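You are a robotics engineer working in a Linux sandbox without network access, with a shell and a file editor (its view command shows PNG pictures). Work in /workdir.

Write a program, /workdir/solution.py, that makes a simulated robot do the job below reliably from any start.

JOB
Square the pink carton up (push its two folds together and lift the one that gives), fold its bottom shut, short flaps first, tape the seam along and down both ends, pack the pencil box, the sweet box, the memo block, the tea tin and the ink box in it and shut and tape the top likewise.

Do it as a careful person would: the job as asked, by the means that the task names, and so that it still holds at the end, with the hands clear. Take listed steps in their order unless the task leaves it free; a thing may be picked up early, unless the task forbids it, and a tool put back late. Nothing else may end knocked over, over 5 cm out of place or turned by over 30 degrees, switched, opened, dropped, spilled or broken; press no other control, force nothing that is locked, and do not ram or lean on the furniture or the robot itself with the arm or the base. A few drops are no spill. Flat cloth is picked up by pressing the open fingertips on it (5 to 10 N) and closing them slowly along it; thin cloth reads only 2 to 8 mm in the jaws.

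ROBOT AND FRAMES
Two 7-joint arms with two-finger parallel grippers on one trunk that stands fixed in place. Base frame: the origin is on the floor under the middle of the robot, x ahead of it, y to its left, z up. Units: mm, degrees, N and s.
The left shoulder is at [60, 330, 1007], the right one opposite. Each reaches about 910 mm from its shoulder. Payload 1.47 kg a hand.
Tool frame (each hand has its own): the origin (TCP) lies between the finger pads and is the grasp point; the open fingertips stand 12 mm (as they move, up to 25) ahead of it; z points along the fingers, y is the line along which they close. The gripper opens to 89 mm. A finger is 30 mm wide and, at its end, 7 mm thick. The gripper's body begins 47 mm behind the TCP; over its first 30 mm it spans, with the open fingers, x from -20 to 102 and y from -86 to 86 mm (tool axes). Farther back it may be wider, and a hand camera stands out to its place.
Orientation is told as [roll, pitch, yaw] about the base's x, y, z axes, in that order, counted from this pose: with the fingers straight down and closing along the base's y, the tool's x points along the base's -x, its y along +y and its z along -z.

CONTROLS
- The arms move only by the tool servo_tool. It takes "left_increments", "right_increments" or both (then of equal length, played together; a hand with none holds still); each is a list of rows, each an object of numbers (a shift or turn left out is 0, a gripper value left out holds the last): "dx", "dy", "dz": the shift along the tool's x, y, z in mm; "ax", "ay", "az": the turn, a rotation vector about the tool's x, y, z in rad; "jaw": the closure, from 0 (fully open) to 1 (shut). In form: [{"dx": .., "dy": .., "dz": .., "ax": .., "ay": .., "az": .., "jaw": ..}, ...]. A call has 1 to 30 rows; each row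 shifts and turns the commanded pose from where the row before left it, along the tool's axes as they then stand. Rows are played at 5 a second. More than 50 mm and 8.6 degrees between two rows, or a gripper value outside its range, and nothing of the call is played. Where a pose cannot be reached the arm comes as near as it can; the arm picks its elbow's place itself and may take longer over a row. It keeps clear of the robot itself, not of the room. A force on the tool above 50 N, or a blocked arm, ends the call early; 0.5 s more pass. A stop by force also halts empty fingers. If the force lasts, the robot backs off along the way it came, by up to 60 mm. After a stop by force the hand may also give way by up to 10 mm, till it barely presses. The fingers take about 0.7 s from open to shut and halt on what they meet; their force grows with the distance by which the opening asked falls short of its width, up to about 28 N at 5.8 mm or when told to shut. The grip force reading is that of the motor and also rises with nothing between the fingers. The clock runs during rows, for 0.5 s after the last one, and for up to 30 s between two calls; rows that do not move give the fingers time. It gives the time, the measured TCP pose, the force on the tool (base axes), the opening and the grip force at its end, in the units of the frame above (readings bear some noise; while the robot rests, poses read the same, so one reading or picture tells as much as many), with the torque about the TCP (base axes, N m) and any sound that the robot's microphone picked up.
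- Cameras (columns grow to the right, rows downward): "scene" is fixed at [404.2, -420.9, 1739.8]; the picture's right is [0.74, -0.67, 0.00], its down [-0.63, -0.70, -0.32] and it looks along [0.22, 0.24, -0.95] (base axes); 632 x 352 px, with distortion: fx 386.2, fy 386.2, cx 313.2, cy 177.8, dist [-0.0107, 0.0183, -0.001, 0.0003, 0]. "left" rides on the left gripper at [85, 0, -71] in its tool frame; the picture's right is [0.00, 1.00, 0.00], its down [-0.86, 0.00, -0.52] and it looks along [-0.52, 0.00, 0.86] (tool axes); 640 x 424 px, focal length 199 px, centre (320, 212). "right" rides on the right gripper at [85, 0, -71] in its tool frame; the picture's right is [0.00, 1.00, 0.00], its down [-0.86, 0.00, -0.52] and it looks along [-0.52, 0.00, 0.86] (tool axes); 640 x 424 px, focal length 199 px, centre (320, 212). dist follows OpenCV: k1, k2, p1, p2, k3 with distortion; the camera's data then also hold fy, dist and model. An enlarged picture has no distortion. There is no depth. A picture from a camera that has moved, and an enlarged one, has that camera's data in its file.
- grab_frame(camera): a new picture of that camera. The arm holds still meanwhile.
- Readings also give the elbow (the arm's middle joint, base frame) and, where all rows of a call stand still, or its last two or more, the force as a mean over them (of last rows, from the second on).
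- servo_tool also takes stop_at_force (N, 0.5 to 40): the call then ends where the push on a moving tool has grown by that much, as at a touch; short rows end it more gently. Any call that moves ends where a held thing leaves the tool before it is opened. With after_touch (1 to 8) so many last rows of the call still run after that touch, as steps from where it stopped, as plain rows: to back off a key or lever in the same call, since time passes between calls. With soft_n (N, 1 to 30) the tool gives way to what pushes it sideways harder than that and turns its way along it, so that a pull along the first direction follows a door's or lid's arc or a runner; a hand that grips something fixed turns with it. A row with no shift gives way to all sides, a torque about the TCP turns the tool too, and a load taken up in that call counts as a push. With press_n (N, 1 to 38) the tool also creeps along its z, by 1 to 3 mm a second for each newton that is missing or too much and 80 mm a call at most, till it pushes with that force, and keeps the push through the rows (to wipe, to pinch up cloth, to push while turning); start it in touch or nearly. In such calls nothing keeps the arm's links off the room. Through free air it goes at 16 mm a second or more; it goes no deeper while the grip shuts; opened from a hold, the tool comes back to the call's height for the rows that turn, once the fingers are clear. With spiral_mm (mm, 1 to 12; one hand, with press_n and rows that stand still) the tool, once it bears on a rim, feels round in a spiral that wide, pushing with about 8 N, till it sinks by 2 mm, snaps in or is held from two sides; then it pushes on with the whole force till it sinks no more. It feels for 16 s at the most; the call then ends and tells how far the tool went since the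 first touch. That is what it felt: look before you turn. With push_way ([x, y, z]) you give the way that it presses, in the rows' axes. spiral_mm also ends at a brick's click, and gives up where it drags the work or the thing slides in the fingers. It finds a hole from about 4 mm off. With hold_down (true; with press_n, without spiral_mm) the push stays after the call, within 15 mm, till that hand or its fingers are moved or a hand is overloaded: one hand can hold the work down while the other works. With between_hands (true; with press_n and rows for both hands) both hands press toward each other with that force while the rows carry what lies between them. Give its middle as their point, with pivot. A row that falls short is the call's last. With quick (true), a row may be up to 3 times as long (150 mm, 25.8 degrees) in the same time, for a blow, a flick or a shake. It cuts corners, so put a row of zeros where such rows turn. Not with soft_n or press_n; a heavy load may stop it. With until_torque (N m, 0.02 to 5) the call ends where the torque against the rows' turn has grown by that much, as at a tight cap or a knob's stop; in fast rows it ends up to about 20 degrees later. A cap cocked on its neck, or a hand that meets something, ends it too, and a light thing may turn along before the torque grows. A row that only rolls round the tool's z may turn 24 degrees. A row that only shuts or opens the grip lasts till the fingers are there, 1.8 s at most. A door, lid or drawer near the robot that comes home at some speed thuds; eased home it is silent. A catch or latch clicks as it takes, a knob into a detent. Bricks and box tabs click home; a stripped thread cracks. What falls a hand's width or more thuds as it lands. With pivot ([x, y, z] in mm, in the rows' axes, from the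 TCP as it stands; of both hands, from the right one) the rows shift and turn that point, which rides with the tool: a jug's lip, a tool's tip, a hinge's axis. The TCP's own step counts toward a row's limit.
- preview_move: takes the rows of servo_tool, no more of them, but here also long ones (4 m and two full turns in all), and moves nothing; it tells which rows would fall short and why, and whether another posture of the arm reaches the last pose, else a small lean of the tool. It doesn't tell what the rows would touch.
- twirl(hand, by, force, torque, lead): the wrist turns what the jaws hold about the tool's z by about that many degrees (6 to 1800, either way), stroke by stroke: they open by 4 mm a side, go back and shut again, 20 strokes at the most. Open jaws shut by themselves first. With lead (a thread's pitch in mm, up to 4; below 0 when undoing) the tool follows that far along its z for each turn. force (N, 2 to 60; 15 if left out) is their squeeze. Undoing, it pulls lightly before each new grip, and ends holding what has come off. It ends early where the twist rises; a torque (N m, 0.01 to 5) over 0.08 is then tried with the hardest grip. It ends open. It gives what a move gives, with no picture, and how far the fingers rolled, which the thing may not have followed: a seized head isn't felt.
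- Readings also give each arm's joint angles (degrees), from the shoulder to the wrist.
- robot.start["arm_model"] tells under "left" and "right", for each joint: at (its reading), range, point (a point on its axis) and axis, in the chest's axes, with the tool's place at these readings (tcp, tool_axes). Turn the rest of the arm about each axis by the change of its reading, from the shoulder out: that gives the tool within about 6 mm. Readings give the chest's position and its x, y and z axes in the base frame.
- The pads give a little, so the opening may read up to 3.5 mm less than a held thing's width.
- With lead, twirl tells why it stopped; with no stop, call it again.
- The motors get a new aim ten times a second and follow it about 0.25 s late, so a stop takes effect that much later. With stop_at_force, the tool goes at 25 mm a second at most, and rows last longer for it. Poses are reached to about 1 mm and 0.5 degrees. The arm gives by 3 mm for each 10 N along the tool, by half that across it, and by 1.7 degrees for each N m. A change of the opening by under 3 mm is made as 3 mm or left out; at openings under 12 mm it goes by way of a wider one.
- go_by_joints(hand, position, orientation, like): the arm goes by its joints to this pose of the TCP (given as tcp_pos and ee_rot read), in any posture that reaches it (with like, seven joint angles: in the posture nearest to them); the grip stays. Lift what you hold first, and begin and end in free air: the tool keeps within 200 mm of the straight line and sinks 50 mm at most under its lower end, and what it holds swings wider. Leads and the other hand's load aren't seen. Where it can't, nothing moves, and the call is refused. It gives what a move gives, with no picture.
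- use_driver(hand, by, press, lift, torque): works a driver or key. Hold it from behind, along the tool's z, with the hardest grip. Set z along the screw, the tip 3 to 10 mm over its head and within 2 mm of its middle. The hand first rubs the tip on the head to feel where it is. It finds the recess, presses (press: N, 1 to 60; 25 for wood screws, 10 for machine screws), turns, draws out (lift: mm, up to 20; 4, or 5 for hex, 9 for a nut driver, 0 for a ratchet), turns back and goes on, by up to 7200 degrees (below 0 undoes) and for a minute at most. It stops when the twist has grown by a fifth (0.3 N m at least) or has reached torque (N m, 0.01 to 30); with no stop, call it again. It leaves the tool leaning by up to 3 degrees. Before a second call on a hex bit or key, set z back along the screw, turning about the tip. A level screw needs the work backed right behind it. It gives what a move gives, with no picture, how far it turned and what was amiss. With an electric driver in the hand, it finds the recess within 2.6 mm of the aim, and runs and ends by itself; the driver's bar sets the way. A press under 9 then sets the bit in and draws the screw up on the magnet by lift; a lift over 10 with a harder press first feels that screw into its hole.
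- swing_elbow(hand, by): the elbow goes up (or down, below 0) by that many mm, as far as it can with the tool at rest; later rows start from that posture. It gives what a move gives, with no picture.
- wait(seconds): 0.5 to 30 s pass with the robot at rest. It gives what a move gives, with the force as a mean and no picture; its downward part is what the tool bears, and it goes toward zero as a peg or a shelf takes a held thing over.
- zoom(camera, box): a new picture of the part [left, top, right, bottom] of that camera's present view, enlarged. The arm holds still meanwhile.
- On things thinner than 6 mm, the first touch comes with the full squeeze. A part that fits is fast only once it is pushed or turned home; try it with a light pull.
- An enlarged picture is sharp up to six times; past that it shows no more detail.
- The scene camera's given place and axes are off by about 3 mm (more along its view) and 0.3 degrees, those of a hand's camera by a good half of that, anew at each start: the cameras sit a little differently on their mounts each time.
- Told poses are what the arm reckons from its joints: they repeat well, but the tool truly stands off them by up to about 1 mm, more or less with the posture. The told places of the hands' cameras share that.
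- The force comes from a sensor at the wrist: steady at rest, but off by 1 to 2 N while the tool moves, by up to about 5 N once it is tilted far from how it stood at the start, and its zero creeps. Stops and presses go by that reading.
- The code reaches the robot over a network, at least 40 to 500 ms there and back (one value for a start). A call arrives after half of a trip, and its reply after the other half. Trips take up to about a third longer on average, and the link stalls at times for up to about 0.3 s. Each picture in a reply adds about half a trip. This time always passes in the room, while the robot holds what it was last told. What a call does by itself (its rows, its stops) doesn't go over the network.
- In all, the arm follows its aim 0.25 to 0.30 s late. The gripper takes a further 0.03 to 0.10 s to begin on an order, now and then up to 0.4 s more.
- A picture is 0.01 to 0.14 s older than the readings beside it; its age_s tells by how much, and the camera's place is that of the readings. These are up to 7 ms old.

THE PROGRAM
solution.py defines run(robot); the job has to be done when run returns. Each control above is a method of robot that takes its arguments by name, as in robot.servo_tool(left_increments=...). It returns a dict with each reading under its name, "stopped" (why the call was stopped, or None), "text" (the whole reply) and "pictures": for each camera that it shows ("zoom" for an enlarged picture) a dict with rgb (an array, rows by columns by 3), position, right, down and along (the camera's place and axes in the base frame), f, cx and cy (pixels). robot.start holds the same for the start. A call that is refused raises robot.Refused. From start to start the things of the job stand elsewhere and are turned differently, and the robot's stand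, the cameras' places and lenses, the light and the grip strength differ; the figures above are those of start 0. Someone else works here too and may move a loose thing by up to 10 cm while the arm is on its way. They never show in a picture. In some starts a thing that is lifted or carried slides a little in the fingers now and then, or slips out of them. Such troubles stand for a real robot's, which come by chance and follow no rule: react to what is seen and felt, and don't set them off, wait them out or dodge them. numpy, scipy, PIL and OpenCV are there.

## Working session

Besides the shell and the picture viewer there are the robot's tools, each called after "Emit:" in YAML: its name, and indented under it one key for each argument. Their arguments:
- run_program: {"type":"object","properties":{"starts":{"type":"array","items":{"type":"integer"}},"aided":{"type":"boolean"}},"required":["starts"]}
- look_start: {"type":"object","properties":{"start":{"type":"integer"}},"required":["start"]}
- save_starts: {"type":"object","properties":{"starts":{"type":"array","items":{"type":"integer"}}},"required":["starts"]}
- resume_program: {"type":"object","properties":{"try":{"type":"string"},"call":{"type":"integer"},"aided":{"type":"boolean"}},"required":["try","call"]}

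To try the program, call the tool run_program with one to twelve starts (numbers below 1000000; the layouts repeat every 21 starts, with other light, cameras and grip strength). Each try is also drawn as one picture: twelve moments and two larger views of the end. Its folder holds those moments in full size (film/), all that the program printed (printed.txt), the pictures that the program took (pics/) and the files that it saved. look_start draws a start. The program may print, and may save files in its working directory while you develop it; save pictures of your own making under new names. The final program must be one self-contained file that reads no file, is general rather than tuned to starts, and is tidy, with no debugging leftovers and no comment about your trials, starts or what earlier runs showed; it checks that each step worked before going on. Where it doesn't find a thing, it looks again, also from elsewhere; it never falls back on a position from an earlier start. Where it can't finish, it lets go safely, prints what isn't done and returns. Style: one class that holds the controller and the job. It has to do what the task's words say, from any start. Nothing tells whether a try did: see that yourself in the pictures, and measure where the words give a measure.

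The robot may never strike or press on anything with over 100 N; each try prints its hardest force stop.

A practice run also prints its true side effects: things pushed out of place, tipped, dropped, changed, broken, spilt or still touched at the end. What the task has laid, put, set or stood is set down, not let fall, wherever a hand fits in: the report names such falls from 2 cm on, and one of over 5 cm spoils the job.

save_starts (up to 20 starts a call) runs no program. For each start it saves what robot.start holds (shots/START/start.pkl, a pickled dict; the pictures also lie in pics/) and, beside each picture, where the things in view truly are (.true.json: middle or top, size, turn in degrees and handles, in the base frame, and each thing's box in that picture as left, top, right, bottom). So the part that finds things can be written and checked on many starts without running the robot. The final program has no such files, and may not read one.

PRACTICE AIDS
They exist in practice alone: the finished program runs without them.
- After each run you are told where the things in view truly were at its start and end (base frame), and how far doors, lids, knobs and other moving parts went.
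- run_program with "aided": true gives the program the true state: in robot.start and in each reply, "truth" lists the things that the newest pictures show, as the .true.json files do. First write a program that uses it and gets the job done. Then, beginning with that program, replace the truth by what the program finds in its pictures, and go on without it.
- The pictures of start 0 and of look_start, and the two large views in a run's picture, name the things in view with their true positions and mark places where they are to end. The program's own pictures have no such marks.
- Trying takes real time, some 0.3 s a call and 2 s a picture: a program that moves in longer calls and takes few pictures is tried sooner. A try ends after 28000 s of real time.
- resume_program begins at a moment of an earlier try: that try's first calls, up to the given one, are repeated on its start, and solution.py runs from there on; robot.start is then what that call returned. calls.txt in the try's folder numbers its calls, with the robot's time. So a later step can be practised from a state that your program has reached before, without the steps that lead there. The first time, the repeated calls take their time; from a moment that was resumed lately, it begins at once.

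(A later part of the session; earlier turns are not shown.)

```bash
cd /workdir && wc -l src/*.py && cat src/head.py
```

```text
  232 src/ctl.py
  202 src/head.py
  786 src/job.py
  531 src/see.py
    2 src/tail.py
 1753 total
"""Square up the pink carton, tape its bottom, pack five goods and tape its top.

Lengths are in mm and angles in degrees.  A pose is (TCP position, tool axes as
columns); a waypoint is a pose, with the wanted opening as an optional third item.
"""
import re
from collections import namedtuple
from contextlib import suppress
from functools import partial
from itertools import combinations, compress, product

import cv2
import numpy as np
from scipy.ndimage import map_coordinates
from scipy.optimize import least_squares
from scipy.spatial.transform import Rotation

X, Y, Z = np.eye(3)
SIDE = {"left": 1, "right": -1}
LEVEL_TOOL = np.diag([-1.0, 1.0, -1.0])     # tool axes at roll = pitch = yaw = 0
OPEN = 88.7
HAND_CAMERA = np.array([85.0, 0.0, -71.0])
TABLE = 740.0
ATTEMPTS = 7

# The carton, between the middles of its boards.
HALF_LONG, HALF_WIDE, FLAP = 106.5, 77.0, 74.0
SHORT_HINGE, LONG_HINGE = 47.0, 51.0        # from the middle of the walls
ON_FLAPS, ON_BOTTOM = 126.0, 52.5           # height of that middle over the table
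LEFT_FOLD, RIGHT_FOLD = -105.0, 251.7       # lying flat, from the middle of the front wall

# Where the work is done: both arms reach all round the carton there.
FLAT_SPOT = np.array([630.0, -36.0, TABLE])
BOX_SPOT = np.array([608.0, -48.0, TABLE])
SEAM_SPOT = np.array([630.0, -48.0, TABLE])
PACKING_SPOT = np.array([598.0, -30.0, TABLE])
GOODS_AREA = np.array([[x, y, TABLE] for x in (480, 920) for y in (-200, 500)])
SEAM_YAW = -15.0
SPLAY = 48.0

GOODS = {"pencil box": (125, 40, 22), "sweet box": (78, 42, 26), "memo block": (52, 52, 30),
         "tea tin": (54, 54, 38), "ink box": (42, 42, 40)}

# Where the goods wait: x and the distance from the table's left edge, and the same for
# a table too narrow for two rows.
PARKING = {"pencil box": ((728, 45), (728, 45)), "sweet box": ((548, 45), (548, 45)),
           "memo block": ((626, 45), (626, 45)), "tea tin": ((715, 130), (832, 45)),
           "ink box": ((560, 130), (893, 45))}

# In the carton's axes: where a good is set down, the hand's place then, the side that has
# room for its camera, and how far the good is pushed afterwards.  The hand only fits in
# near the middle, and the tall goods have to stay clear of the arcs of the short flaps.
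PACKING = {
    "pencil box": ((-8, 0, 7.5), (-14, 0), (1, 0), (0, -48)),
    "sweet box": ((-25, 30, 7.5), (-25, 36), (0, -1), (-49, 0)),
    "memo block": ((24, 38, 7.5), (24, 36), (0, -1), (50, 0)),
    "tea tin": ((-2, 37, 3.5), (-2, 36), (0, -1), None),
    "ink box": ((-2, -44, 29.5), (-2, -38), (0, 1), None),
}

# Points on the outside of a hand, in its own axes.
HAND = np.array([[0, 80, -40], [0, -80, -40], [110, 0, -60], [110, 0, -93], [-58, 0, -78]]
                + [[x, y, z] for x in (-40, 40) for y in (-45, 45) for z in (-60, -130, -200)])

# Colours in the plane of log(red / green) and log(blue / green), seen from the table's
# colour: direction, its tolerance, and the least and the greatest distance.
COLOURS = {"tape gun": (133, 22, 0.35, 3), "ink box": (62, 18, 0.28, 2), "tea tin": (6, 12, 0.27, 3),
           "memo block": (198, 28, 0.12, 1), "pencil box": (-89, 23, 0.16, 3)}

# The tape gun lying on its side: x along the handle to the head, z up, from the handle's middle.
GUN_HEIGHT = 29.0
GUN_SLANT = 42.0
GUN_GRIP = np.array([40.0, 4.0, GUN_SLANT])  # the TCP's x and z, and the hand's slant
HUB, HUB_RADIUS = np.array([130.5, 26.0, 25.0]), 35.5
ROLLER = np.array([234.0, -35.0, 0.0])
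ROLLER_RADIUS = 12.0
GUN_GIVE = np.array([0.5, 1.7, 1.7])         # mm that the roller gives for each N
WALL_PUSH, TOP_PUSH = 6.5, 8.0              # N; tape only sticks under a firm roller


# The camera's side of the hand, its lean that way, and the fingertips' place: from the good's
# middle toward that side, and over its bottom.
Grasp = namedtuple("Grasp", "way tilt offset height")


def vec(*items):
    return np.array(items, float)


def sin(angle):
    return np.sin(np.radians(angle))


def cos(angle):
    return np.cos(np.radians(angle))


def unit(v):
    return np.asarray(v, float) / np.linalg.norm(v)


def heading(angle):
    return vec(cos(angle), sin(angle), 0)


def bearing(v):
    return np.degrees(np.arctan2(v[1], v[0]))


def wrap(angle, period=360):
    return (angle + period / 2) % period - period / 2


def turned(axis, angle):
    return Rotation.from_rotvec(unit(axis) * np.radians(angle)).as_matrix()


def tool_axes(z, x):
    """Axes with the fingers along z and the camera's side as near to x as can be."""
    z = unit(z)
    x = unit(x - z * (x @ z))
    return np.column_stack([x, np.cross(z, x), z])


def leaning(way, angle, camera):
    """Axes of a hand that points down and, by that angle, along a level way."""
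    return tool_axes(-Z * cos(angle) + way * sin(angle), camera)


def tip_at(point, axes, edge=0.0, opening=30.0):
    """The pose that puts the fingertips, or their edge at tool x = edge, at a point."""
    swing = (opening / 2 - 8.2) / 55
    ahead = 25.5 - 55 * (1 - np.sqrt(1 - swing ** 2))
    return point - axes @ vec(edge, 0, ahead), axes


def raised(pose, by):
    return pose[0] + by * Z, pose[1]


def drawn_back(pose, by):
    return pose[0] - by * pose[1][:, 2], pose[1]


def between(start, end, share):
    twist = Rotation.from_matrix(start[1].T @ end[1]).as_rotvec()
    axes = start[1] @ Rotation.from_rotvec(twist * share).as_matrix()
    return start[0] + (end[0] - start[0]) * share, axes


def steps(start, end, step, turn):
    """How many equal steps lead from one pose to another."""
    angle = np.degrees(Rotation.from_matrix(start[1].T @ end[1]).magnitude())
    return max(1, int(np.ceil(max(np.linalg.norm(end[0] - start[0]) / step, angle / turn))))


def project(picture, points):
    """The pixels of points, counted so that a pixel's middle is a whole number."""
    seen = (points - picture["position"]) @ np.column_stack(
        [picture["right"], picture["down"], picture["along"]])
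    flat = seen[..., :2] / np.maximum(seen[..., 2:], 10)
    return picture["f"] * flat + vec(picture["cx"], picture["cy"]) - 0.5


def rays(picture, pixels):
    flat = (pixels + 0.5 - vec(picture["cx"], picture["cy"])) / picture["f"]
    ways = flat @ np.array([picture["right"], picture["down"]]) + picture["along"]
    return ways / np.linalg.norm(ways, axis=-1, keepdims=True)


def on_plane(picture, pixels, height):
    """The points at a height that these pixels show."""
    ways = rays(picture, pixels)
    return picture["position"] + ways * ((height - picture["position"][2])
                                         / np.minimum(ways[..., 2:], -1e-3))


def prism(ring, rise):
    """The four-cornered side panels of a prism over a ring of points."""
    ahead = np.roll(ring, 1, axis=0)
    return np.stack([ring, ahead, ahead + rise, ring + rise], axis=1)


def oblong(length, width):
    return np.array([[1, 1, 0], [-1, 1, 0], [-1, -1, 0], [1, -1, 0]]) * vec(length, width, 0) / 2


def circle(radius):
    return radius * np.array([heading(angle) for angle in range(0, 360, 15)])


def solid(ring, height):
    """The panels of an upright solid, with a fan of them for its top."""
    top = ring + height * Z
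    fan = np.stack([top, np.roll(top, 1, axis=0)] + 2 * [top * 0 + top.mean(axis=0)], axis=1)
    return np.concatenate([prism(ring, height * Z), fan])


def placed(panels, x, y, yaw):
    return panels @ turned(Z, yaw).T + vec(x, y, TABLE)
```

```bash
cd /workdir && cat src/ctl.py
```

```text
class CartonPacker:
    """The controller of both arms, the cameras' evaluation and the job itself."""

    def __init__(self, robot):
        self.robot = robot
        self.state = robot.start
        self.model = robot.start["arm_model"]
        self.aim = {hand: self.pose(hand) for hand in SIDE}
        self.load = {hand: None for hand in SIDE}
        self.start_pose = dict(self.aim)
        self.mount = {camera: np.zeros(6) for camera in ("scene", *SIDE)}
        self.attempt, self.troubles = 0, (RuntimeError, ValueError, robot.Refused)
        self.table_edge = np.inf
        # The goods: place and yaw, size as they lie, and the left hand's grasp.
        self.goods, self.size, self.grasp = {}, dict(GOODS), None
        self.packed = []
        # The carton: its middle (lying, that of the front wall), yaw, and how far it is open.
        self.centre, self.yaw, self.angle = BOX_SPOT, -90.0, 0.0
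        self.flaps, self.shape, self.look_again = None, None, None
        # The tape gun: where it was taken from, and how it sits in the right hand.
        self.gun_home = None
        self.grip, self.grip_error = GUN_GRIP, np.zeros(3)
        self.gun_tare, self.drift = None, np.zeros(3)

    # ---------------------------------------------------------------- readings

    def pose(self, hand):
        angles = Rotation.from_euler("xyz", self.state[hand + "_ee_rot"], degrees=True)
        return vec(*self.state[hand + "_tcp_pos"]), angles.as_matrix() @ LEVEL_TOOL

    def force(self, hand):
        return vec(*self.state[hand + "_wrist_force"])

    def opening(self, hand):
        return self.state[hand + "_grip_width"]

    def shoulder(self, hand):
        return vec(60, 330 * SIDE[hand], TABLE)

    @staticmethod
    def require(condition, trouble):
        if not condition:
            raise RuntimeError(trouble)

    # -------------------------------------------------------------- kinematics

    def forward(self, hand, joints):
        """The tool's pose and each joint's point and axis at these joint angles."""
        model = self.model[hand]
        axes = np.array(model["axis"], float)
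        axes /= np.linalg.norm(axes, axis=1, keepdims=True)
        turns = Rotation.from_rotvec(axes * np.radians(joints - model["at"])[:, None]).as_matrix()
        frame, shift = np.eye(3), vec(*self.state["chest position"])
        points, ways = [], []
        for point, axis, turn in zip(np.array(model["point"], float), axes, turns):
            points.append(frame @ point + shift)
            ways.append(frame @ axis)
            shift = shift + frame @ (point - turn @ point)
            frame = frame @ turn
        tool = frame @ model["tcp"] + shift, frame @ np.array(model["tool_axes"]).T
        return tool, np.array(points), np.array(ways)

    def inverse(self, hand, pose, joints, rounds=25):
        """Joint angles near the given ones for a pose, and by how much they miss it."""
        low, high = (np.array(self.model[hand]["range"], float) + [4, -4]).T
        for _ in range(rounds):
            (position, axes), points, ways = self.forward(hand, joints)
            twist = Rotation.from_matrix(pose[1] @ axes.T).as_rotvec()
            error = np.r_[pose[0] - position, 200 * twist]
            miss = np.linalg.norm(error)
            if miss < 0.5:
                break
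            error *= min(1, 100 / miss)
            jacobian = np.vstack([np.cross(ways, position - points).T, 200 * ways.T])
            for _ in range(2):
                gain = np.linalg.solve(jacobian @ jacobian.T + 100 * np.eye(6), error)
                moved = joints + np.degrees(jacobian.T @ gain)
                stuck = (moved < low) | (moved > high)
                if not stuck.any():
                    break
                jacobian[:, stuck] = 0
            joints = np.clip(moved, low, high)
        return joints, miss

    def ease(self, hand, joints, path):
        """How well the arm follows a path from a posture: 65 at best, -100 or less if it cannot."""
        low, high = np.array(self.model[hand]["range"], float).T
        track = [joints]
        for start, end in zip(path, path[1:]):
            count = steps(start, end, 60, 15)
            for k in range(1, count + 1):
                joints, miss = self.inverse(hand, between(start, end, k / count), joints)
                if miss > 1.5:
                    return -100 - miss
                track.append(joints)
        track = np.array(track)
        room = np.minimum(track - low, high - track).min()
        wrist = max(0, track[:, 5].min(), -track[:, 5].max())
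        stretch = max(0, 42 - track[:, 3].min())
        return (min(room, 35) + min(wrist, 30) - 2 * stretch - 0.1 * np.abs(track[:, 2]).max()
                - 0.2 * max(0, -track[:, 1].min() - 30))

    def best_posture(self, hand, path, wide=True):
        """(ease, joint angles at the start) of the posture that suits a path best."""
        uppers = [(10, 10, 0, 100)] + wide * [(-35, 35, 45, 110), (-60, 60, 80, 120)]
        wrists = [(0, 60)] + wide * [(80, 60), (-80, 60), (0, -40)]
        best, tried = (-np.inf, None), []
        for upper in uppers:
            for wrist in wrists:
                for roll in (-110, 0, 110):
                    joints, miss = self.inverse(hand, path[0], vec(*upper, *wrist, roll), 40)
                    if miss > 1 or any(np.abs(joints - old).max() < 20 for old in tried):
                        continue
                    tried.append(joints)
                    ease = self.ease(hand, joints, path)
                    if ease > best[0]:
                        best = ease, joints
        return best

    # ------------------------------------------------------------------ motion

    def move(self, left=None, right=None, step=35.0, turn=7.0, touch=None, slack=25.0):
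        """Play the hands' waypoints together; True if the force `touch` ended it early."""
        ways = {hand: way if isinstance(way, list) else [way]
                for hand, way in (("left", left), ("right", right)) if way is not None}
        rows = {hand: [] for hand in ways}
        last = {hand: self.aim[hand] for hand in ways}
        for index in range(max(map(len, ways.values()))):
            goals = {hand: way[min(index, len(way) - 1)] for hand, way in ways.items()}
            count = max(steps(last[hand], goal, step, turn) for hand, goal in goals.items())
            for hand, goal in goals.items():
                rows[hand] += [between(last[hand], goal, k / count) + tuple(goal[2:])
                               for k in range(1, count + 1)]
                last[hand] = goal[:2]
        while any(rows.values()):
            wanted = dict(self.aim)
            stop = self.play({hand: rows[hand][:30] for hand in rows}, touch, slack)
            if not stop:
                rows = {hand: rows[hand][30:] for hand in rows}
            elif "held thing" not in stop:
                self.require(touch, "the hand met something on its way")
                return True
            else:
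                # Empty fingers that spring back from a push also raise this stop.
                self.require(not any(self.lost(hand) for hand in SIDE), "a held thing slipped out")
                found = re.search(r"row (\d+)", stop)
                done = int(found.group(1)) - 1 if found else 0
                rest = {hand: rows[hand][done:] if hand in rows else [wanted[hand]]
                        for hand in SIDE}
                return self.move(step=min(1.5 * step, 45), turn=8, touch=touch, slack=slack, **rest)
        return False

    def play(self, poses, touch, slack):
        """One servo call through these poses; returns why it was stopped, if it was."""
        arguments = {"stop_at_force": touch} if touch else {}
        for hand, way in poses.items():
            position, axes = self.aim[hand]
            rows = []
            for goal in way:
                shift = axes.T @ (goal[0] - position)
                twist = Rotation.from_matrix(axes.T @ goal[1]).as_rotvec()
                row = dict(zip(("dx", "dy", "dz", "ax", "ay", "az"), map(float, [*shift, *twist])))
                if len(goal) > 2:
                    row["jaw"] = float(np.clip(1 - goal[2] / OPEN, 0, 1))
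                rows.append(row)
                position, axes = goal[:2]
            arguments[hand + "_increments"] = rows
            self.aim[hand] = position, axes
        self.state = self.robot.servo_tool(**arguments)
        stop = self.state["stopped"]
        for hand in SIDE:
            if stop or f"{hand} hand out of reach" in self.state["text"]:
                short = np.linalg.norm(self.aim[hand][0] - self.pose(hand)[0])
                self.aim[hand] = self.pose(hand)
                self.require(stop or short < slack, f"the {hand} hand cannot reach its aim")
        return stop

    def settle(self, hand):
        """In free air the hand is where it is aimed: drop what stops have added up."""
        self.aim[hand] = self.pose(hand)

    def jaws(self, hand, opening):
        row = {"jaw": float(np.clip(1 - opening / OPEN, 0, 1))}
        self.state = self.robot.servo_tool(**{hand + "_increments": [row]})
        return self.opening(hand)

    def lost(self, hand):
        return self.load[hand] is not None and self.opening(hand) < 12

    def wait(self, seconds):
        self.state = self.robot.wait(seconds=seconds)

    def jump(self, hand, pose, joints):
        angles = Rotation.from_matrix(pose[1] @ LEVEL_TOOL).as_euler("xyz", degrees=True)
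        self.state = self.robot.go_by_joints(hand=hand, position=pose[0].tolist(),
                                             orientation=angles.tolist(), like=joints.tolist())
        self.settle(hand)

    def rest_pose(self, hand, axes=None):
        if axes is None:
            axes = tool_axes(-Z, SIDE[hand] * Y)
        return vec(400, 420 * SIDE[hand], TABLE + 350), axes

    def prepare(self, hand, path):
        """Make sure that the arm can follow a path, changing its posture aside if need be."""
        joints = vec(*self.state[hand + "_joint angles"])
        direct = self.ease(hand, joints, [self.aim[hand]] + path)
        if direct > 50:
            return
        aside = self.rest_pose(hand, path[0][1])
        ease, joints = self.best_posture(hand, [aside] + path)
        self.require(max(ease, direct) > -100, f"the {hand} arm cannot follow the way")
        if ease > direct + 8:
            self.rise(hand)
            self.move(**{hand: (aside[0], self.aim[hand][1])}, step=45, slack=200)
            self.jump(hand, aside, joints)

    def rise(self, hand):
        """Lift a hand over all that stands on the table, drawing it in if the arm is stretched."""
        position, axes = self.aim[hand]
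        if position[2] < TABLE + 240:
            out = (position - self.shoulder(hand)) * (1, 1, 0)
            high = vec(*position[:2], TABLE + 250) - unit(out) * max(0, np.linalg.norm(out) - 640)
            self.move(**{hand: (high, axes)}, step=45, slack=80)

    def go_to_rest(self, hands=SIDE):
        for hand in hands:
            pose = self.rest_pose(hand)
            if steps(self.pose(hand), pose, 10, 5) > 1:
                self.rise(hand)
                self.jump(hand, pose, self.best_posture(hand, [pose], wide=False)[1])
```

```bash
cd /workdir && sed -n 1,400p src/job.py
```

```text
    # ------------------------------------------------------- handling the goods

    def grasp_pose(self, name, centre, grasp):
        """The left hand's pose with its fingers on the sides of a good that stands at `centre`."""
        way, tilt, offset, height = grasp
        point = (centre + way * (offset + 0.12 * tilt)
                 + Z * (max(4.0, height - 0.2 * abs(tilt)) + 16 * abs(sin(tilt))))
        return tip_at(point, leaning(way, tilt, way), opening=self.size[name][1])

    def pick_path(self, name, grasp):
        """From a look straight down on a good, by way of its grasp, to the lift."""
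        centre = self.goods[name][0]
        position, axes = pose = self.grasp_pose(name, centre, grasp)
        beyond = (position + axes @ HAND_CAMERA - centre) @ grasp.way - 15
        return [(position + 120 * Z - beyond * grasp.way, axes), raised(pose, 50), pose,
                raised(pose, 50)]

    def grasp_ways(self, name, yaw):
        length, width, _ = self.size[name]
        period = 180 if length != width else 30 if name == "tea tin" else 90
        return [heading(yaw + turn) for turn in range(0, 360, period)]

    def gap(self, points, but):
        """The least distance from points on the table to the other goods and the flat carton."""
        things = [(*self.goods[name], self.size[name][:2]) for name in self.goods
                  if name != but and name not in self.packed]
        if self.is_flat():
            things.append((self.centre + heading(self.yaw) * (LEFT_FOLD + RIGHT_FOLD) / 2,
                           self.yaw, (RIGHT_FOLD - LEFT_FOLD, 2 * (LONG_HINGE + FLAP))))
        beyond = [np.abs((points - centre) @ turned(Z, yaw))[:, :2] - vec(*size) / 2
                  for centre, yaw, size in things]
        return min((np.linalg.norm(np.maximum(part, 0), axis=1).min() for part in beyond),
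                   default=np.inf)

    def room_for(self, name, centre, yaw, fingers=True):
        """The gap round a good at this place, and round the fingers that grip it there."""
        length, width, _ = self.size[name]
        points = [(x * length / 2, y * width / 2, 0) for x in np.linspace(-1, 1, 7) for y in (-1, 0, 1)]
        if fingers:
            points += [(x, y * (width / 2 + 20), 0) for x in (-16, 0, 16) for y in (-1, 1)]
        return self.gap(centre + np.array(points) @ turned(Z, yaw).T, name)

    def finger_room(self, name, way):
        reach = self.size[name][1] / 2 + 20
        points = [way * x + np.cross(Z, way) * y for x in (-16, 0, 16) for y in (-reach, reach)]
        return self.gap(self.goods[name][0] + np.array(points), name)

    def clear_of_carton(self, path):
        """Whether the hand keeps off the open carton, with its long flaps splayed, at these poses."""
        points = np.concatenate([position + HAND @ axes.T for position, axes in path])
        u, v, z = np.abs((points - self.centre) @ turned(Z, self.yaw)).T
        return not ((u < HALF_LONG + 8) & (v < np.clip(z - 18, 85, 135)) & (z < 180)).any()

    def choose_grasp(self, name, after, tilts, offset=0.0, height=None):
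        """The left hand's easiest grasp of a good, given the poses `after` it; or None."""
        height = self.size[name][2] - 26 if height is None else height
        for tilt in tilts:
            options = []
            for way in self.grasp_ways(name, self.goods[name][1]):
                grasp, room = Grasp(way, tilt, offset, height), self.finger_room(name, way)
                path = self.pick_path(name, grasp)
                if room > 1 and (self.is_flat() or self.clear_of_carton(path)):
                    ease = self.best_posture("left", path + after(grasp), wide=False)[0]
                    options.append((ease - 2 * max(0, 10 - room), grasp))
            ease, grasp = max(options, key=lambda option: option[0], default=(-np.inf, None))
            if ease > 20:
                return grasp
        return None

    def pick(self, name, grasp, after):
        """Look at a good from close by and, if it lies as expected, grip it."""
        expected, size, path = self.goods[name][0], self.size[name], self.pick_path(name, grasp)
        self.prepare("left", path + after(grasp))
        self.move(left=path[0] + (OPEN,), step=45)
        self.settle("left")
        self.require(self.sight_good(name), f"the {name} is not seen")
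        centre, yaw = self.goods[name]
        ways = self.grasp_ways(name, yaw)
        way = grasp.way if len(ways) > 4 else max(ways, key=lambda other: other @ grasp.way)
        self.require(np.linalg.norm(centre - expected) < 25 and way @ grasp.way > cos(15)
                     and size == self.size[name], f"the {name} lies otherwise than thought")
        pose = self.grasp_pose(name, centre, grasp._replace(way=way))
        self.move(left=[raised(pose, 65) + (size[1] + 20,), raised(pose, 42)])
        self.require(not self.move(left=pose, step=5, touch=5), "the fingers met something")
        self.require(abs(self.jaws("left", 0) - size[1]) < 6, f"the {name} was missed")
        self.load["left"], self.grasp = name, grasp

    def lower(self, pose):
        """Lower the left hand's load to a pose; gives how far over that it met something."""
        touched = self.move(left=raised(pose, -10), step=4, touch=3)
        self.require(not self.lost("left"), "a held thing slipped out")
        self.require(touched, "a good found nothing to stand on")
        return self.pose("left")[0][2] - pose[0][2]

    def let_go(self, hand, opening):
        self.load[hand] = None
        self.jaws(hand, opening)

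    def drag(self, hand, start, goal, opening):
        """Press the fingertips on a flat thing and slide it over the table, if it is felt there."""
        self.prepare(hand, [raised(start, 100), start, goal, raised(goal, 100)])
        self.move(**{hand: [raised(start, 100) + (opening,), raised(start, 24)]}, step=45)
        self.settle(hand)
        if self.move(**{hand: raised(start, -10)}, step=3, touch=3):
            depth = self.pose(hand)[0][2] - start[0][2] - 2.5
            self.move(**{hand: [raised(start, depth), raised(goal, depth)]}, step=14, turn=3)
        self.move(**{hand: [raised(self.aim[hand], 15), raised(self.aim[hand], 100)]}, step=25)
        self.settle(hand)

    def pull_nearer(self, name):
        """Slide a good that cannot be gripped where it lies toward free room near the left arm."""
        centre, yaw = self.goods[name]
        length, width, height = self.size[name]
        toward = bearing(vec(620, 190, TABLE) - centre)
        least = min(6, self.room_for(name, centre, yaw, False))
        shifts = [far * heading(toward + turn) for turn in (0, 30, -30, 60, -60, 90, -90)
                  for far in (120, 60)]
        shifts = [shift for shift in shifts if (centre + shift)[1] < self.table_edge - 70
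                  and all(self.room_for(name, centre + share * shift, yaw, False) >= least
                          for share in (0.25, 0.5, 0.75, 1))]
        frame = turned(Z, yaw)
        for rim, shift, tilt, hand in product((width / 2, 6), shifts[:2], (20, 42, 58), SIDE):
            limit = vec(length / 2 - rim, width / 2 - rim, 0)
            point = centre + frame @ np.clip((self.shoulder(hand) - centre) @ frame, -limit, limit)
            outward = unit(point - self.shoulder(hand))
            start = tip_at(point + height * Z, leaning(outward, tilt, outward), -16)
            goal = start[0] + shift, start[1]
            ease = self.best_posture(hand, [raised(start, 100), start, goal], wide=False)[0]
            if ease > (10 if rim > 6 else -100):
                return self.drag(hand, start, goal, 22 if rim > 6 else 0)
        raise RuntimeError(f"the {name} is out of reach")

    def parking_spot(self, name):
        x, inset = PARKING[name][int(self.table_edge < 305)]
        return vec(x, self.table_edge - inset, TABLE)

    def spots_at_hand(self):
        """Spots beside the carton at which the left hand can grip from straight above."""
        return [vec(x, self.table_edge - inset, TABLE) for inset, x in product((45, 130), (640, 560, 710))
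                if self.table_edge - inset > 170]

    def stand_at(self, spot):
        """Stand the good in the left hand on a spot, lengthwise along the table's left edge."""
        name, (position, axes) = self.load["left"], self.aim["left"]
        pose = self.grasp_pose(name, spot, self.grasp._replace(way=X))
        height = max(position[2] - pose[0][2], 60)
        self.move(left=[(vec(*position[:2], pose[0][2] + height), axes), raised(pose, height),
                        raised(pose, 44)], step=25)
        self.require(self.lower(pose) < 15, "something is in the way")
        self.let_go("left", self.size[name][1] + 20)
        self.goods[name] = spot, 0.0
        self.move(left=raised(pose, 100))

    def park(self, name, spots):
        """Move a good to the first of some spots that is free and in reach, else slide it nearer."""
        for spot in spots:
            def after(grasp):
                pose = self.grasp_pose(name, spot, grasp._replace(way=X))
                return [raised(pose, 60), pose]

            if np.linalg.norm(spot - self.goods[name][0]) > 16 and self.room_for(name, spot, 0) > 5:
                if grasp := self.choose_grasp(name, after, (0, 15, 28, 42, -20)):
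                    self.pick(name, grasp, after)
                    return self.stand_at(spot)
        self.pull_nearer(name)
        self.survey_goods()

    def clear_table(self):
        """Move the goods out of the way of the carton and the hands."""
        self.find_flat()
        self.survey_goods()
        tries = dict.fromkeys(GOODS, 0)
        by_the_way = [vec(x, y, TABLE) for y in (110, 40, 180) for x in (680, 580)]
        while waiting := [name for name in GOODS
                          if np.linalg.norm(self.goods[name][0] - self.parking_spot(name)) > 16]:
            name = min(waiting, key=lambda name: (
                np.linalg.norm(self.goods[name][0] - self.shoulder("left")) + 100 * tries[name]
                + 400 * (self.room_for(name, self.parking_spot(name), 0) <= 5)))
            tries[name] += 1
            self.require(tries[name] < 7, f"the {name} could not be moved aside")
            self.park(name, [self.parking_spot(name)] + by_the_way)

    # ---------------------------------------------------------------- squaring

    def close_in(self, **ways):
        """Go the last stretch to the carton by feel, and make sure that nobody has moved it."""
        touched = self.move(**ways, step=15, touch=8)
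        self.require(not touched and self.still_there(), "the carton is not where it was seen")

    def bring_flat_carton(self):
        """Slide the flat carton to the working place."""
        def fingers(point, yaw):
            return tip_at(point + 105 * heading(yaw) + 9 * Z, tool_axes(-Z, heading(yaw + 90)),
                          opening=OPEN)

        for _ in range(6):
            self.go_to_rest()
            self.find_flat()
            if np.linalg.norm(self.centre - FLAT_SPOT) < 20 and abs(self.yaw + 90) < 7:
                return self.look_at_tube(2)
            self.drag("right", fingers(self.centre, self.yaw), fingers(FLAT_SPOT, -90), OPEN)
        raise RuntimeError("the flat carton could not be brought within reach")

    def fold_pose(self, angle, squeeze, lift, across=0.0):
        """The right fingers at the right fold of the carton, when that is open by `angle`."""
        along = heading(self.yaw)
        point = (self.centre + along * (RIGHT_FOLD - squeeze - 150 * (1 - cos(angle)))
                 + Z * (lift + 150 * (sin(angle) - sin(2))) + across * np.cross(Z, along))
        return tip_at(point, tool_axes(-Z, along), -16, 44)

    def push_folds(self, height):
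        """Push the two folds together, and lift the right one from that height over the table."""
        along, right = heading(self.yaw), self.fold_pose

        def left(squeeze, lift, lean=2):
            point = self.centre + along * (LEFT_FOLD + squeeze) + Z * (lift + 32 * (sin(lean) - sin(2)))
            return tip_at(point, leaning(along, lean, -along), -16, 44)

        self.move(left=[left(-30, 200) + (44,), left(-12, 70), left(-12, 25)],
                  right=[right(2, -30, 200) + (44,), right(2, -12, 70), right(2, -12, 25)])
        self.close_in(left=left(-12, 8), right=right(2, -12, 8))
        self.require(self.move(left=left(-12, -6), step=1.5, touch=2), "the table was not felt")
        low = self.pose("left")[0][2] - left(0, 0)[0][2] + 0.8
        self.require(self.move(right=right(2, -12, -6), step=1.5, touch=2), "the table was not felt")
        high = self.pose("right")[0][2] - right(2, 0, 0)[0][2] + height
        plan = ((2, -8), (2, 8), (4, 12), (4, 26), (7, 25), (10, 22), (15, 16), (22, 11), (32, 8))
        self.move(left=[left(squeeze, low) for _, squeeze in plan],
                  right=[right(angle, squeeze, high - max(0, angle - 15) / 6)
                         for angle, squeeze in plan], step=4)
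        if abs(self.force("left") @ along) < 14:
            # The fold has given way.
            plan = ((45, 4, 2), (55, 3, 2), (66, 2, 10), (77, 2, 18), (87, 2, 24))
            lefts = [left(squeeze + 1, low, lean) for _, squeeze, lean in plan]
            rights = [right(angle, squeeze, high - 3 - angle / 22) for angle, squeeze, _ in plan]
            self.move(left=lefts, right=rights, step=6)
            self.wait(7)
            self.move(left=lefts[::-1] + [left(0, low)] * 2,
                      right=[right(angle, squeeze, high - 6) for angle, squeeze in
                             ((82, 0), (77, 0), (66, 0), (55, 0), (45, -2), (35, -5), (25, -12))],
                      step=8)
            self.angle = 31.0
        self.move(left=[left(-14, low + 2), left(-20, 200)],
                  right=[right(25, -25, high), right(25, -35, 160)], step=20)

    def open_tube(self):
        if self.is_flat():
            self.bring_flat_carton()
            self.push_folds((7.5, 9.5, 6.0)[self.attempt % 3])
            self.look_at_tube(self.angle)
        self.require(not self.is_flat(), "the carton did not open")

    def square_up(self):
        """Pin the lowest flap and bend the carton well past square, so that it stays square."""
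        along = heading(self.yaw)
        across = np.cross(Z, along)
        pinning = leaning(across, 65, Z)

        def pin(back, lift):
            return tip_at(self.centre + 20 * along - back * across + lift * Z, pinning, -16, 35)

        def wall(angle):
            point = (self.centre + along * (105 + 133 * cos(angle)) - 20 * across
                     + Z * (1.5 + 133 * sin(angle)))
            return tip_at(point, tool_axes(-Z, along), -16, 44)

        def fold(angle, squeeze=0, lift=-14):
            return self.fold_pose(angle, squeeze, lift, -20)

        entry = [(self.centre - 190 * along - 230 * across + 260 * Z, pinning), pin(215, 110),
                 pin(180, 35), pin(170, 14), pin(112, 11)]
        self.prepare("left", entry)
        self.move(left=[entry[0] + (35,)] + entry[1:3], right=[fold(20, -25, 150) + (44,), fold(20, -20, 60)])
        self.close_in(left=entry[3:], right=[fold(20, -18, 35), fold(20, -14)])
        self.require(self.move(left=pin(112, -8), step=3, touch=4), "the flap was not felt")
        self.move(left=raised(self.pose("left"), -14))
        self.move(right=[fold(angle) for angle in range(20, 86, 5)]
                  + [wall(angle) for angle in range(95, 136, 5)], step=10)
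        self.wait(8)
        self.move(right=[wall(angle) for angle in range(130, 89, -10)]
                  + [fold(angle, -3) for angle in (80, 70, 60)] + [fold(60, -30, 127)], step=15)
        self.move(left=[pin(112, 13), pin(200, 30), entry[1], entry[0]], step=25)
        self.look_at_tube(90)
        self.require(self.angle > 70, "the carton does not stay square")

    # ---------------------------------------------------------- turning it over

    def roll_over(self, start, goal, ways, half, rolls, swing):
        """Clamp the carton between both hands and roll it about the line between them.

        `start` and `goal` are that line's middle, `ways` its yaws, `swing` its top height.
        """
        def pose(hand, share, gap, height):
            line = heading(ways[0] + (ways[1] - ways[0]) * share)
            out = SIDE[hand] * line
            axes = turned(line, rolls[0] + (rolls[1] - rolls[0]) * share) @ leaning(-out, 60, Z)
            middle = start + (goal - start) * share
            return tip_at(vec(*middle[:2], height) + out * (half + gap), axes, 16, 45)

        top = TABLE + swing
        arc = [(0, start[2] + 20), (0.15, top - 8), (0.3, top), (0.5, top + 2), (0.7, top),
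               (0.85, top - 8), (1, goal[2] + 15), (1, goal[2] + 2)]
        for hand in SIDE:
            self.prepare(hand, [pose(hand, 0, 110, TABLE + 280), pose(hand, 0, 50, start[2])]
                         + [pose(hand, share, 0, height) for share, height in arc]
                         + [pose(hand, 1, 110, TABLE + 280)])
        self.move(**{hand: [pose(hand, 0, 110, TABLE + 280) + (53,), pose(hand, 0, 95, start[2] + 50)]
                     for hand in SIDE})
        self.close_in(**{hand: pose(hand, 0, 25, start[2]) for hand in SIDE})
        self.move(**{hand: pose(hand, 0, -8, start[2]) for hand in SIDE}, step=5)
        squeeze = (self.force("left") - self.force("right")) @ heading(ways[0]) / 2
        self.require(squeeze > 4, "the carton is not between the hands")
        self.move(**{hand: [pose(hand, share, -8, height) for share, height in arc]
                     for hand in SIDE}, step=10, turn=4)
        self.move(**{hand: pose(hand, 1, 6, goal[2] + 2) for hand in SIDE}, step=4)
        self.move(**{hand: [pose(hand, 1, 40, goal[2] + 2), pose(hand, 1, 110, TABLE + 280)]
                     for hand in SIDE})

    def stand_bottom_up(self):
        middle = self.centre + heading(self.yaw) * 75 * cos(self.angle) + HALF_WIDE * Z
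        self.roll_over(middle, BOX_SPOT + ON_FLAPS * Z, (self.yaw + 180, 90), HALF_LONG + 1.5,
                       (-40, 50), 160)
        self.centre, self.yaw = BOX_SPOT, -90.0
        self.look_at_box(ON_FLAPS, 0, 0)

    def tip_on_end(self):
        self.roll_over(self.centre + ON_FLAPS * Z, BOX_SPOT + (HALF_LONG + 1.5) * Z,
                       (self.yaw + 90, 90), HALF_WIDE + 1.5, (-62, 28), 176)
        self.centre, self.yaw = BOX_SPOT, 0.0
        self.look_at_end()

    def stand_upright(self):
        # The hands clamp near the walls' upper edge, so that they stay well over the table.
        start = self.centre + (HALF_LONG + 1.5) * Z - 28 * heading(self.yaw)
        self.roll_over(start, PACKING_SPOT + (ON_BOTTOM + 28) * Z, (self.yaw + 90, 90),
                       HALF_WIDE + 1.5, (-62, 28), 148)
        self.centre, self.yaw = PACKING_SPOT, 0.0
        self.look_at_box(ON_BOTTOM, 0, 0)

    # ------------------------------------------------------------------- flaps

    def sides(self):
        """The way from the carton to the left hand: the normal of its walls that is nearest y."""
        return heading(90 + wrap(self.yaw, 90))

    def stands_at(self, spot, yaw):
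        return np.linalg.norm(self.centre - spot) < 25 and abs(self.yaw - yaw) < 7

    def flap_pose(self, hand, half, hinge, angle, lean, gap=0.0, radius=52.0, face=1):
        """Fingertips on the outer (1) or inner (-1) face of the flap on that hand's side."""
        out = SIDE[hand] * self.sides()
        axes = leaning(-out, lean, out)
        board, normal = Z * cos(angle) - out * sin(angle), out * cos(angle) + Z * sin(angle)
        clear = 1.5 + gap + 16 * abs(axes[:, 0] @ normal)
        point = self.centre + half * out + hinge * Z + radius * board + face * clear * normal
        return tip_at(point, axes)

    def pinch_pose(self, level, centre, yaw):
        """The right fingers on both faces of the long flap on the near or right side."""
        out = heading(yaw - 90)
        board = Z * cos(self.flaps[3]) - out * sin(self.flaps[3])
        point = centre + HALF_WIDE * out + (level + LONG_HINGE) * Z + 54 * board
        return point, tool_axes(-board, np.cross(Z, out))

    def take_flap(self, pose, after=()):
        entry = raised(drawn_back(pose, 60), 40)
        self.prepare("right", [entry, pose, *after])
        self.move(right=[entry + (50,), drawn_back(pose, 60)], step=45)
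        self.close_in(right=pose)
        self.require(1.5 < self.jaws("right", 0) < 8, "the flap was missed")

    def leave_flap(self):
        self.jaws("right", 44)
        clear = drawn_back(self.aim["right"], 60)
        self.move(right=[clear, raised(clear, 40)], step=25)

    def swing_to(self, spot, yaw, level):
        """Slide the carton round by a long flap, unless it stands right already."""
        if self.stands_at(spot, yaw):
            return
        arc = [self.pinch_pose(level, self.centre + (spot - self.centre) * share,
                               self.yaw + (yaw - self.yaw) * share) for share in np.linspace(0, 1, 12)]
        self.go_to_rest(["left"])
        self.take_flap(arc[0], arc + [raised(drawn_back(arc[-1], 60), 40)])
        self.move(right=arc, step=12, turn=5)
        self.leave_flap()
        self.centre, self.yaw = spot, yaw
        self.look_again()
        self.require(self.stands_at(spot, yaw), "the carton did not follow the hand")

    def fold_short_flaps(self, level, splay):
        """Card keeps three fifths of a bend, so the flaps are bent far into the carton."""
        def pose(hand, angle, gap=0, radius=52):
            return self.flap_pose(hand, HALF_LONG, level + SHORT_HINGE, angle,
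                                  np.interp(angle, (100, 150), (25, 10)), gap, radius)

        bend = 157 if level == ON_FLAPS else 152
        self.swing_to(BOX_SPOT, -90.0, level)
        self.move(**{hand: pose(hand, 0, 50, 120) + (18,) for hand in SIDE})
        self.close_in(**{hand: pose(hand, 0, 20) for hand in SIDE})
        self.move(**{hand: [pose(hand, angle) for angle in np.linspace(0, bend, 17)]
```

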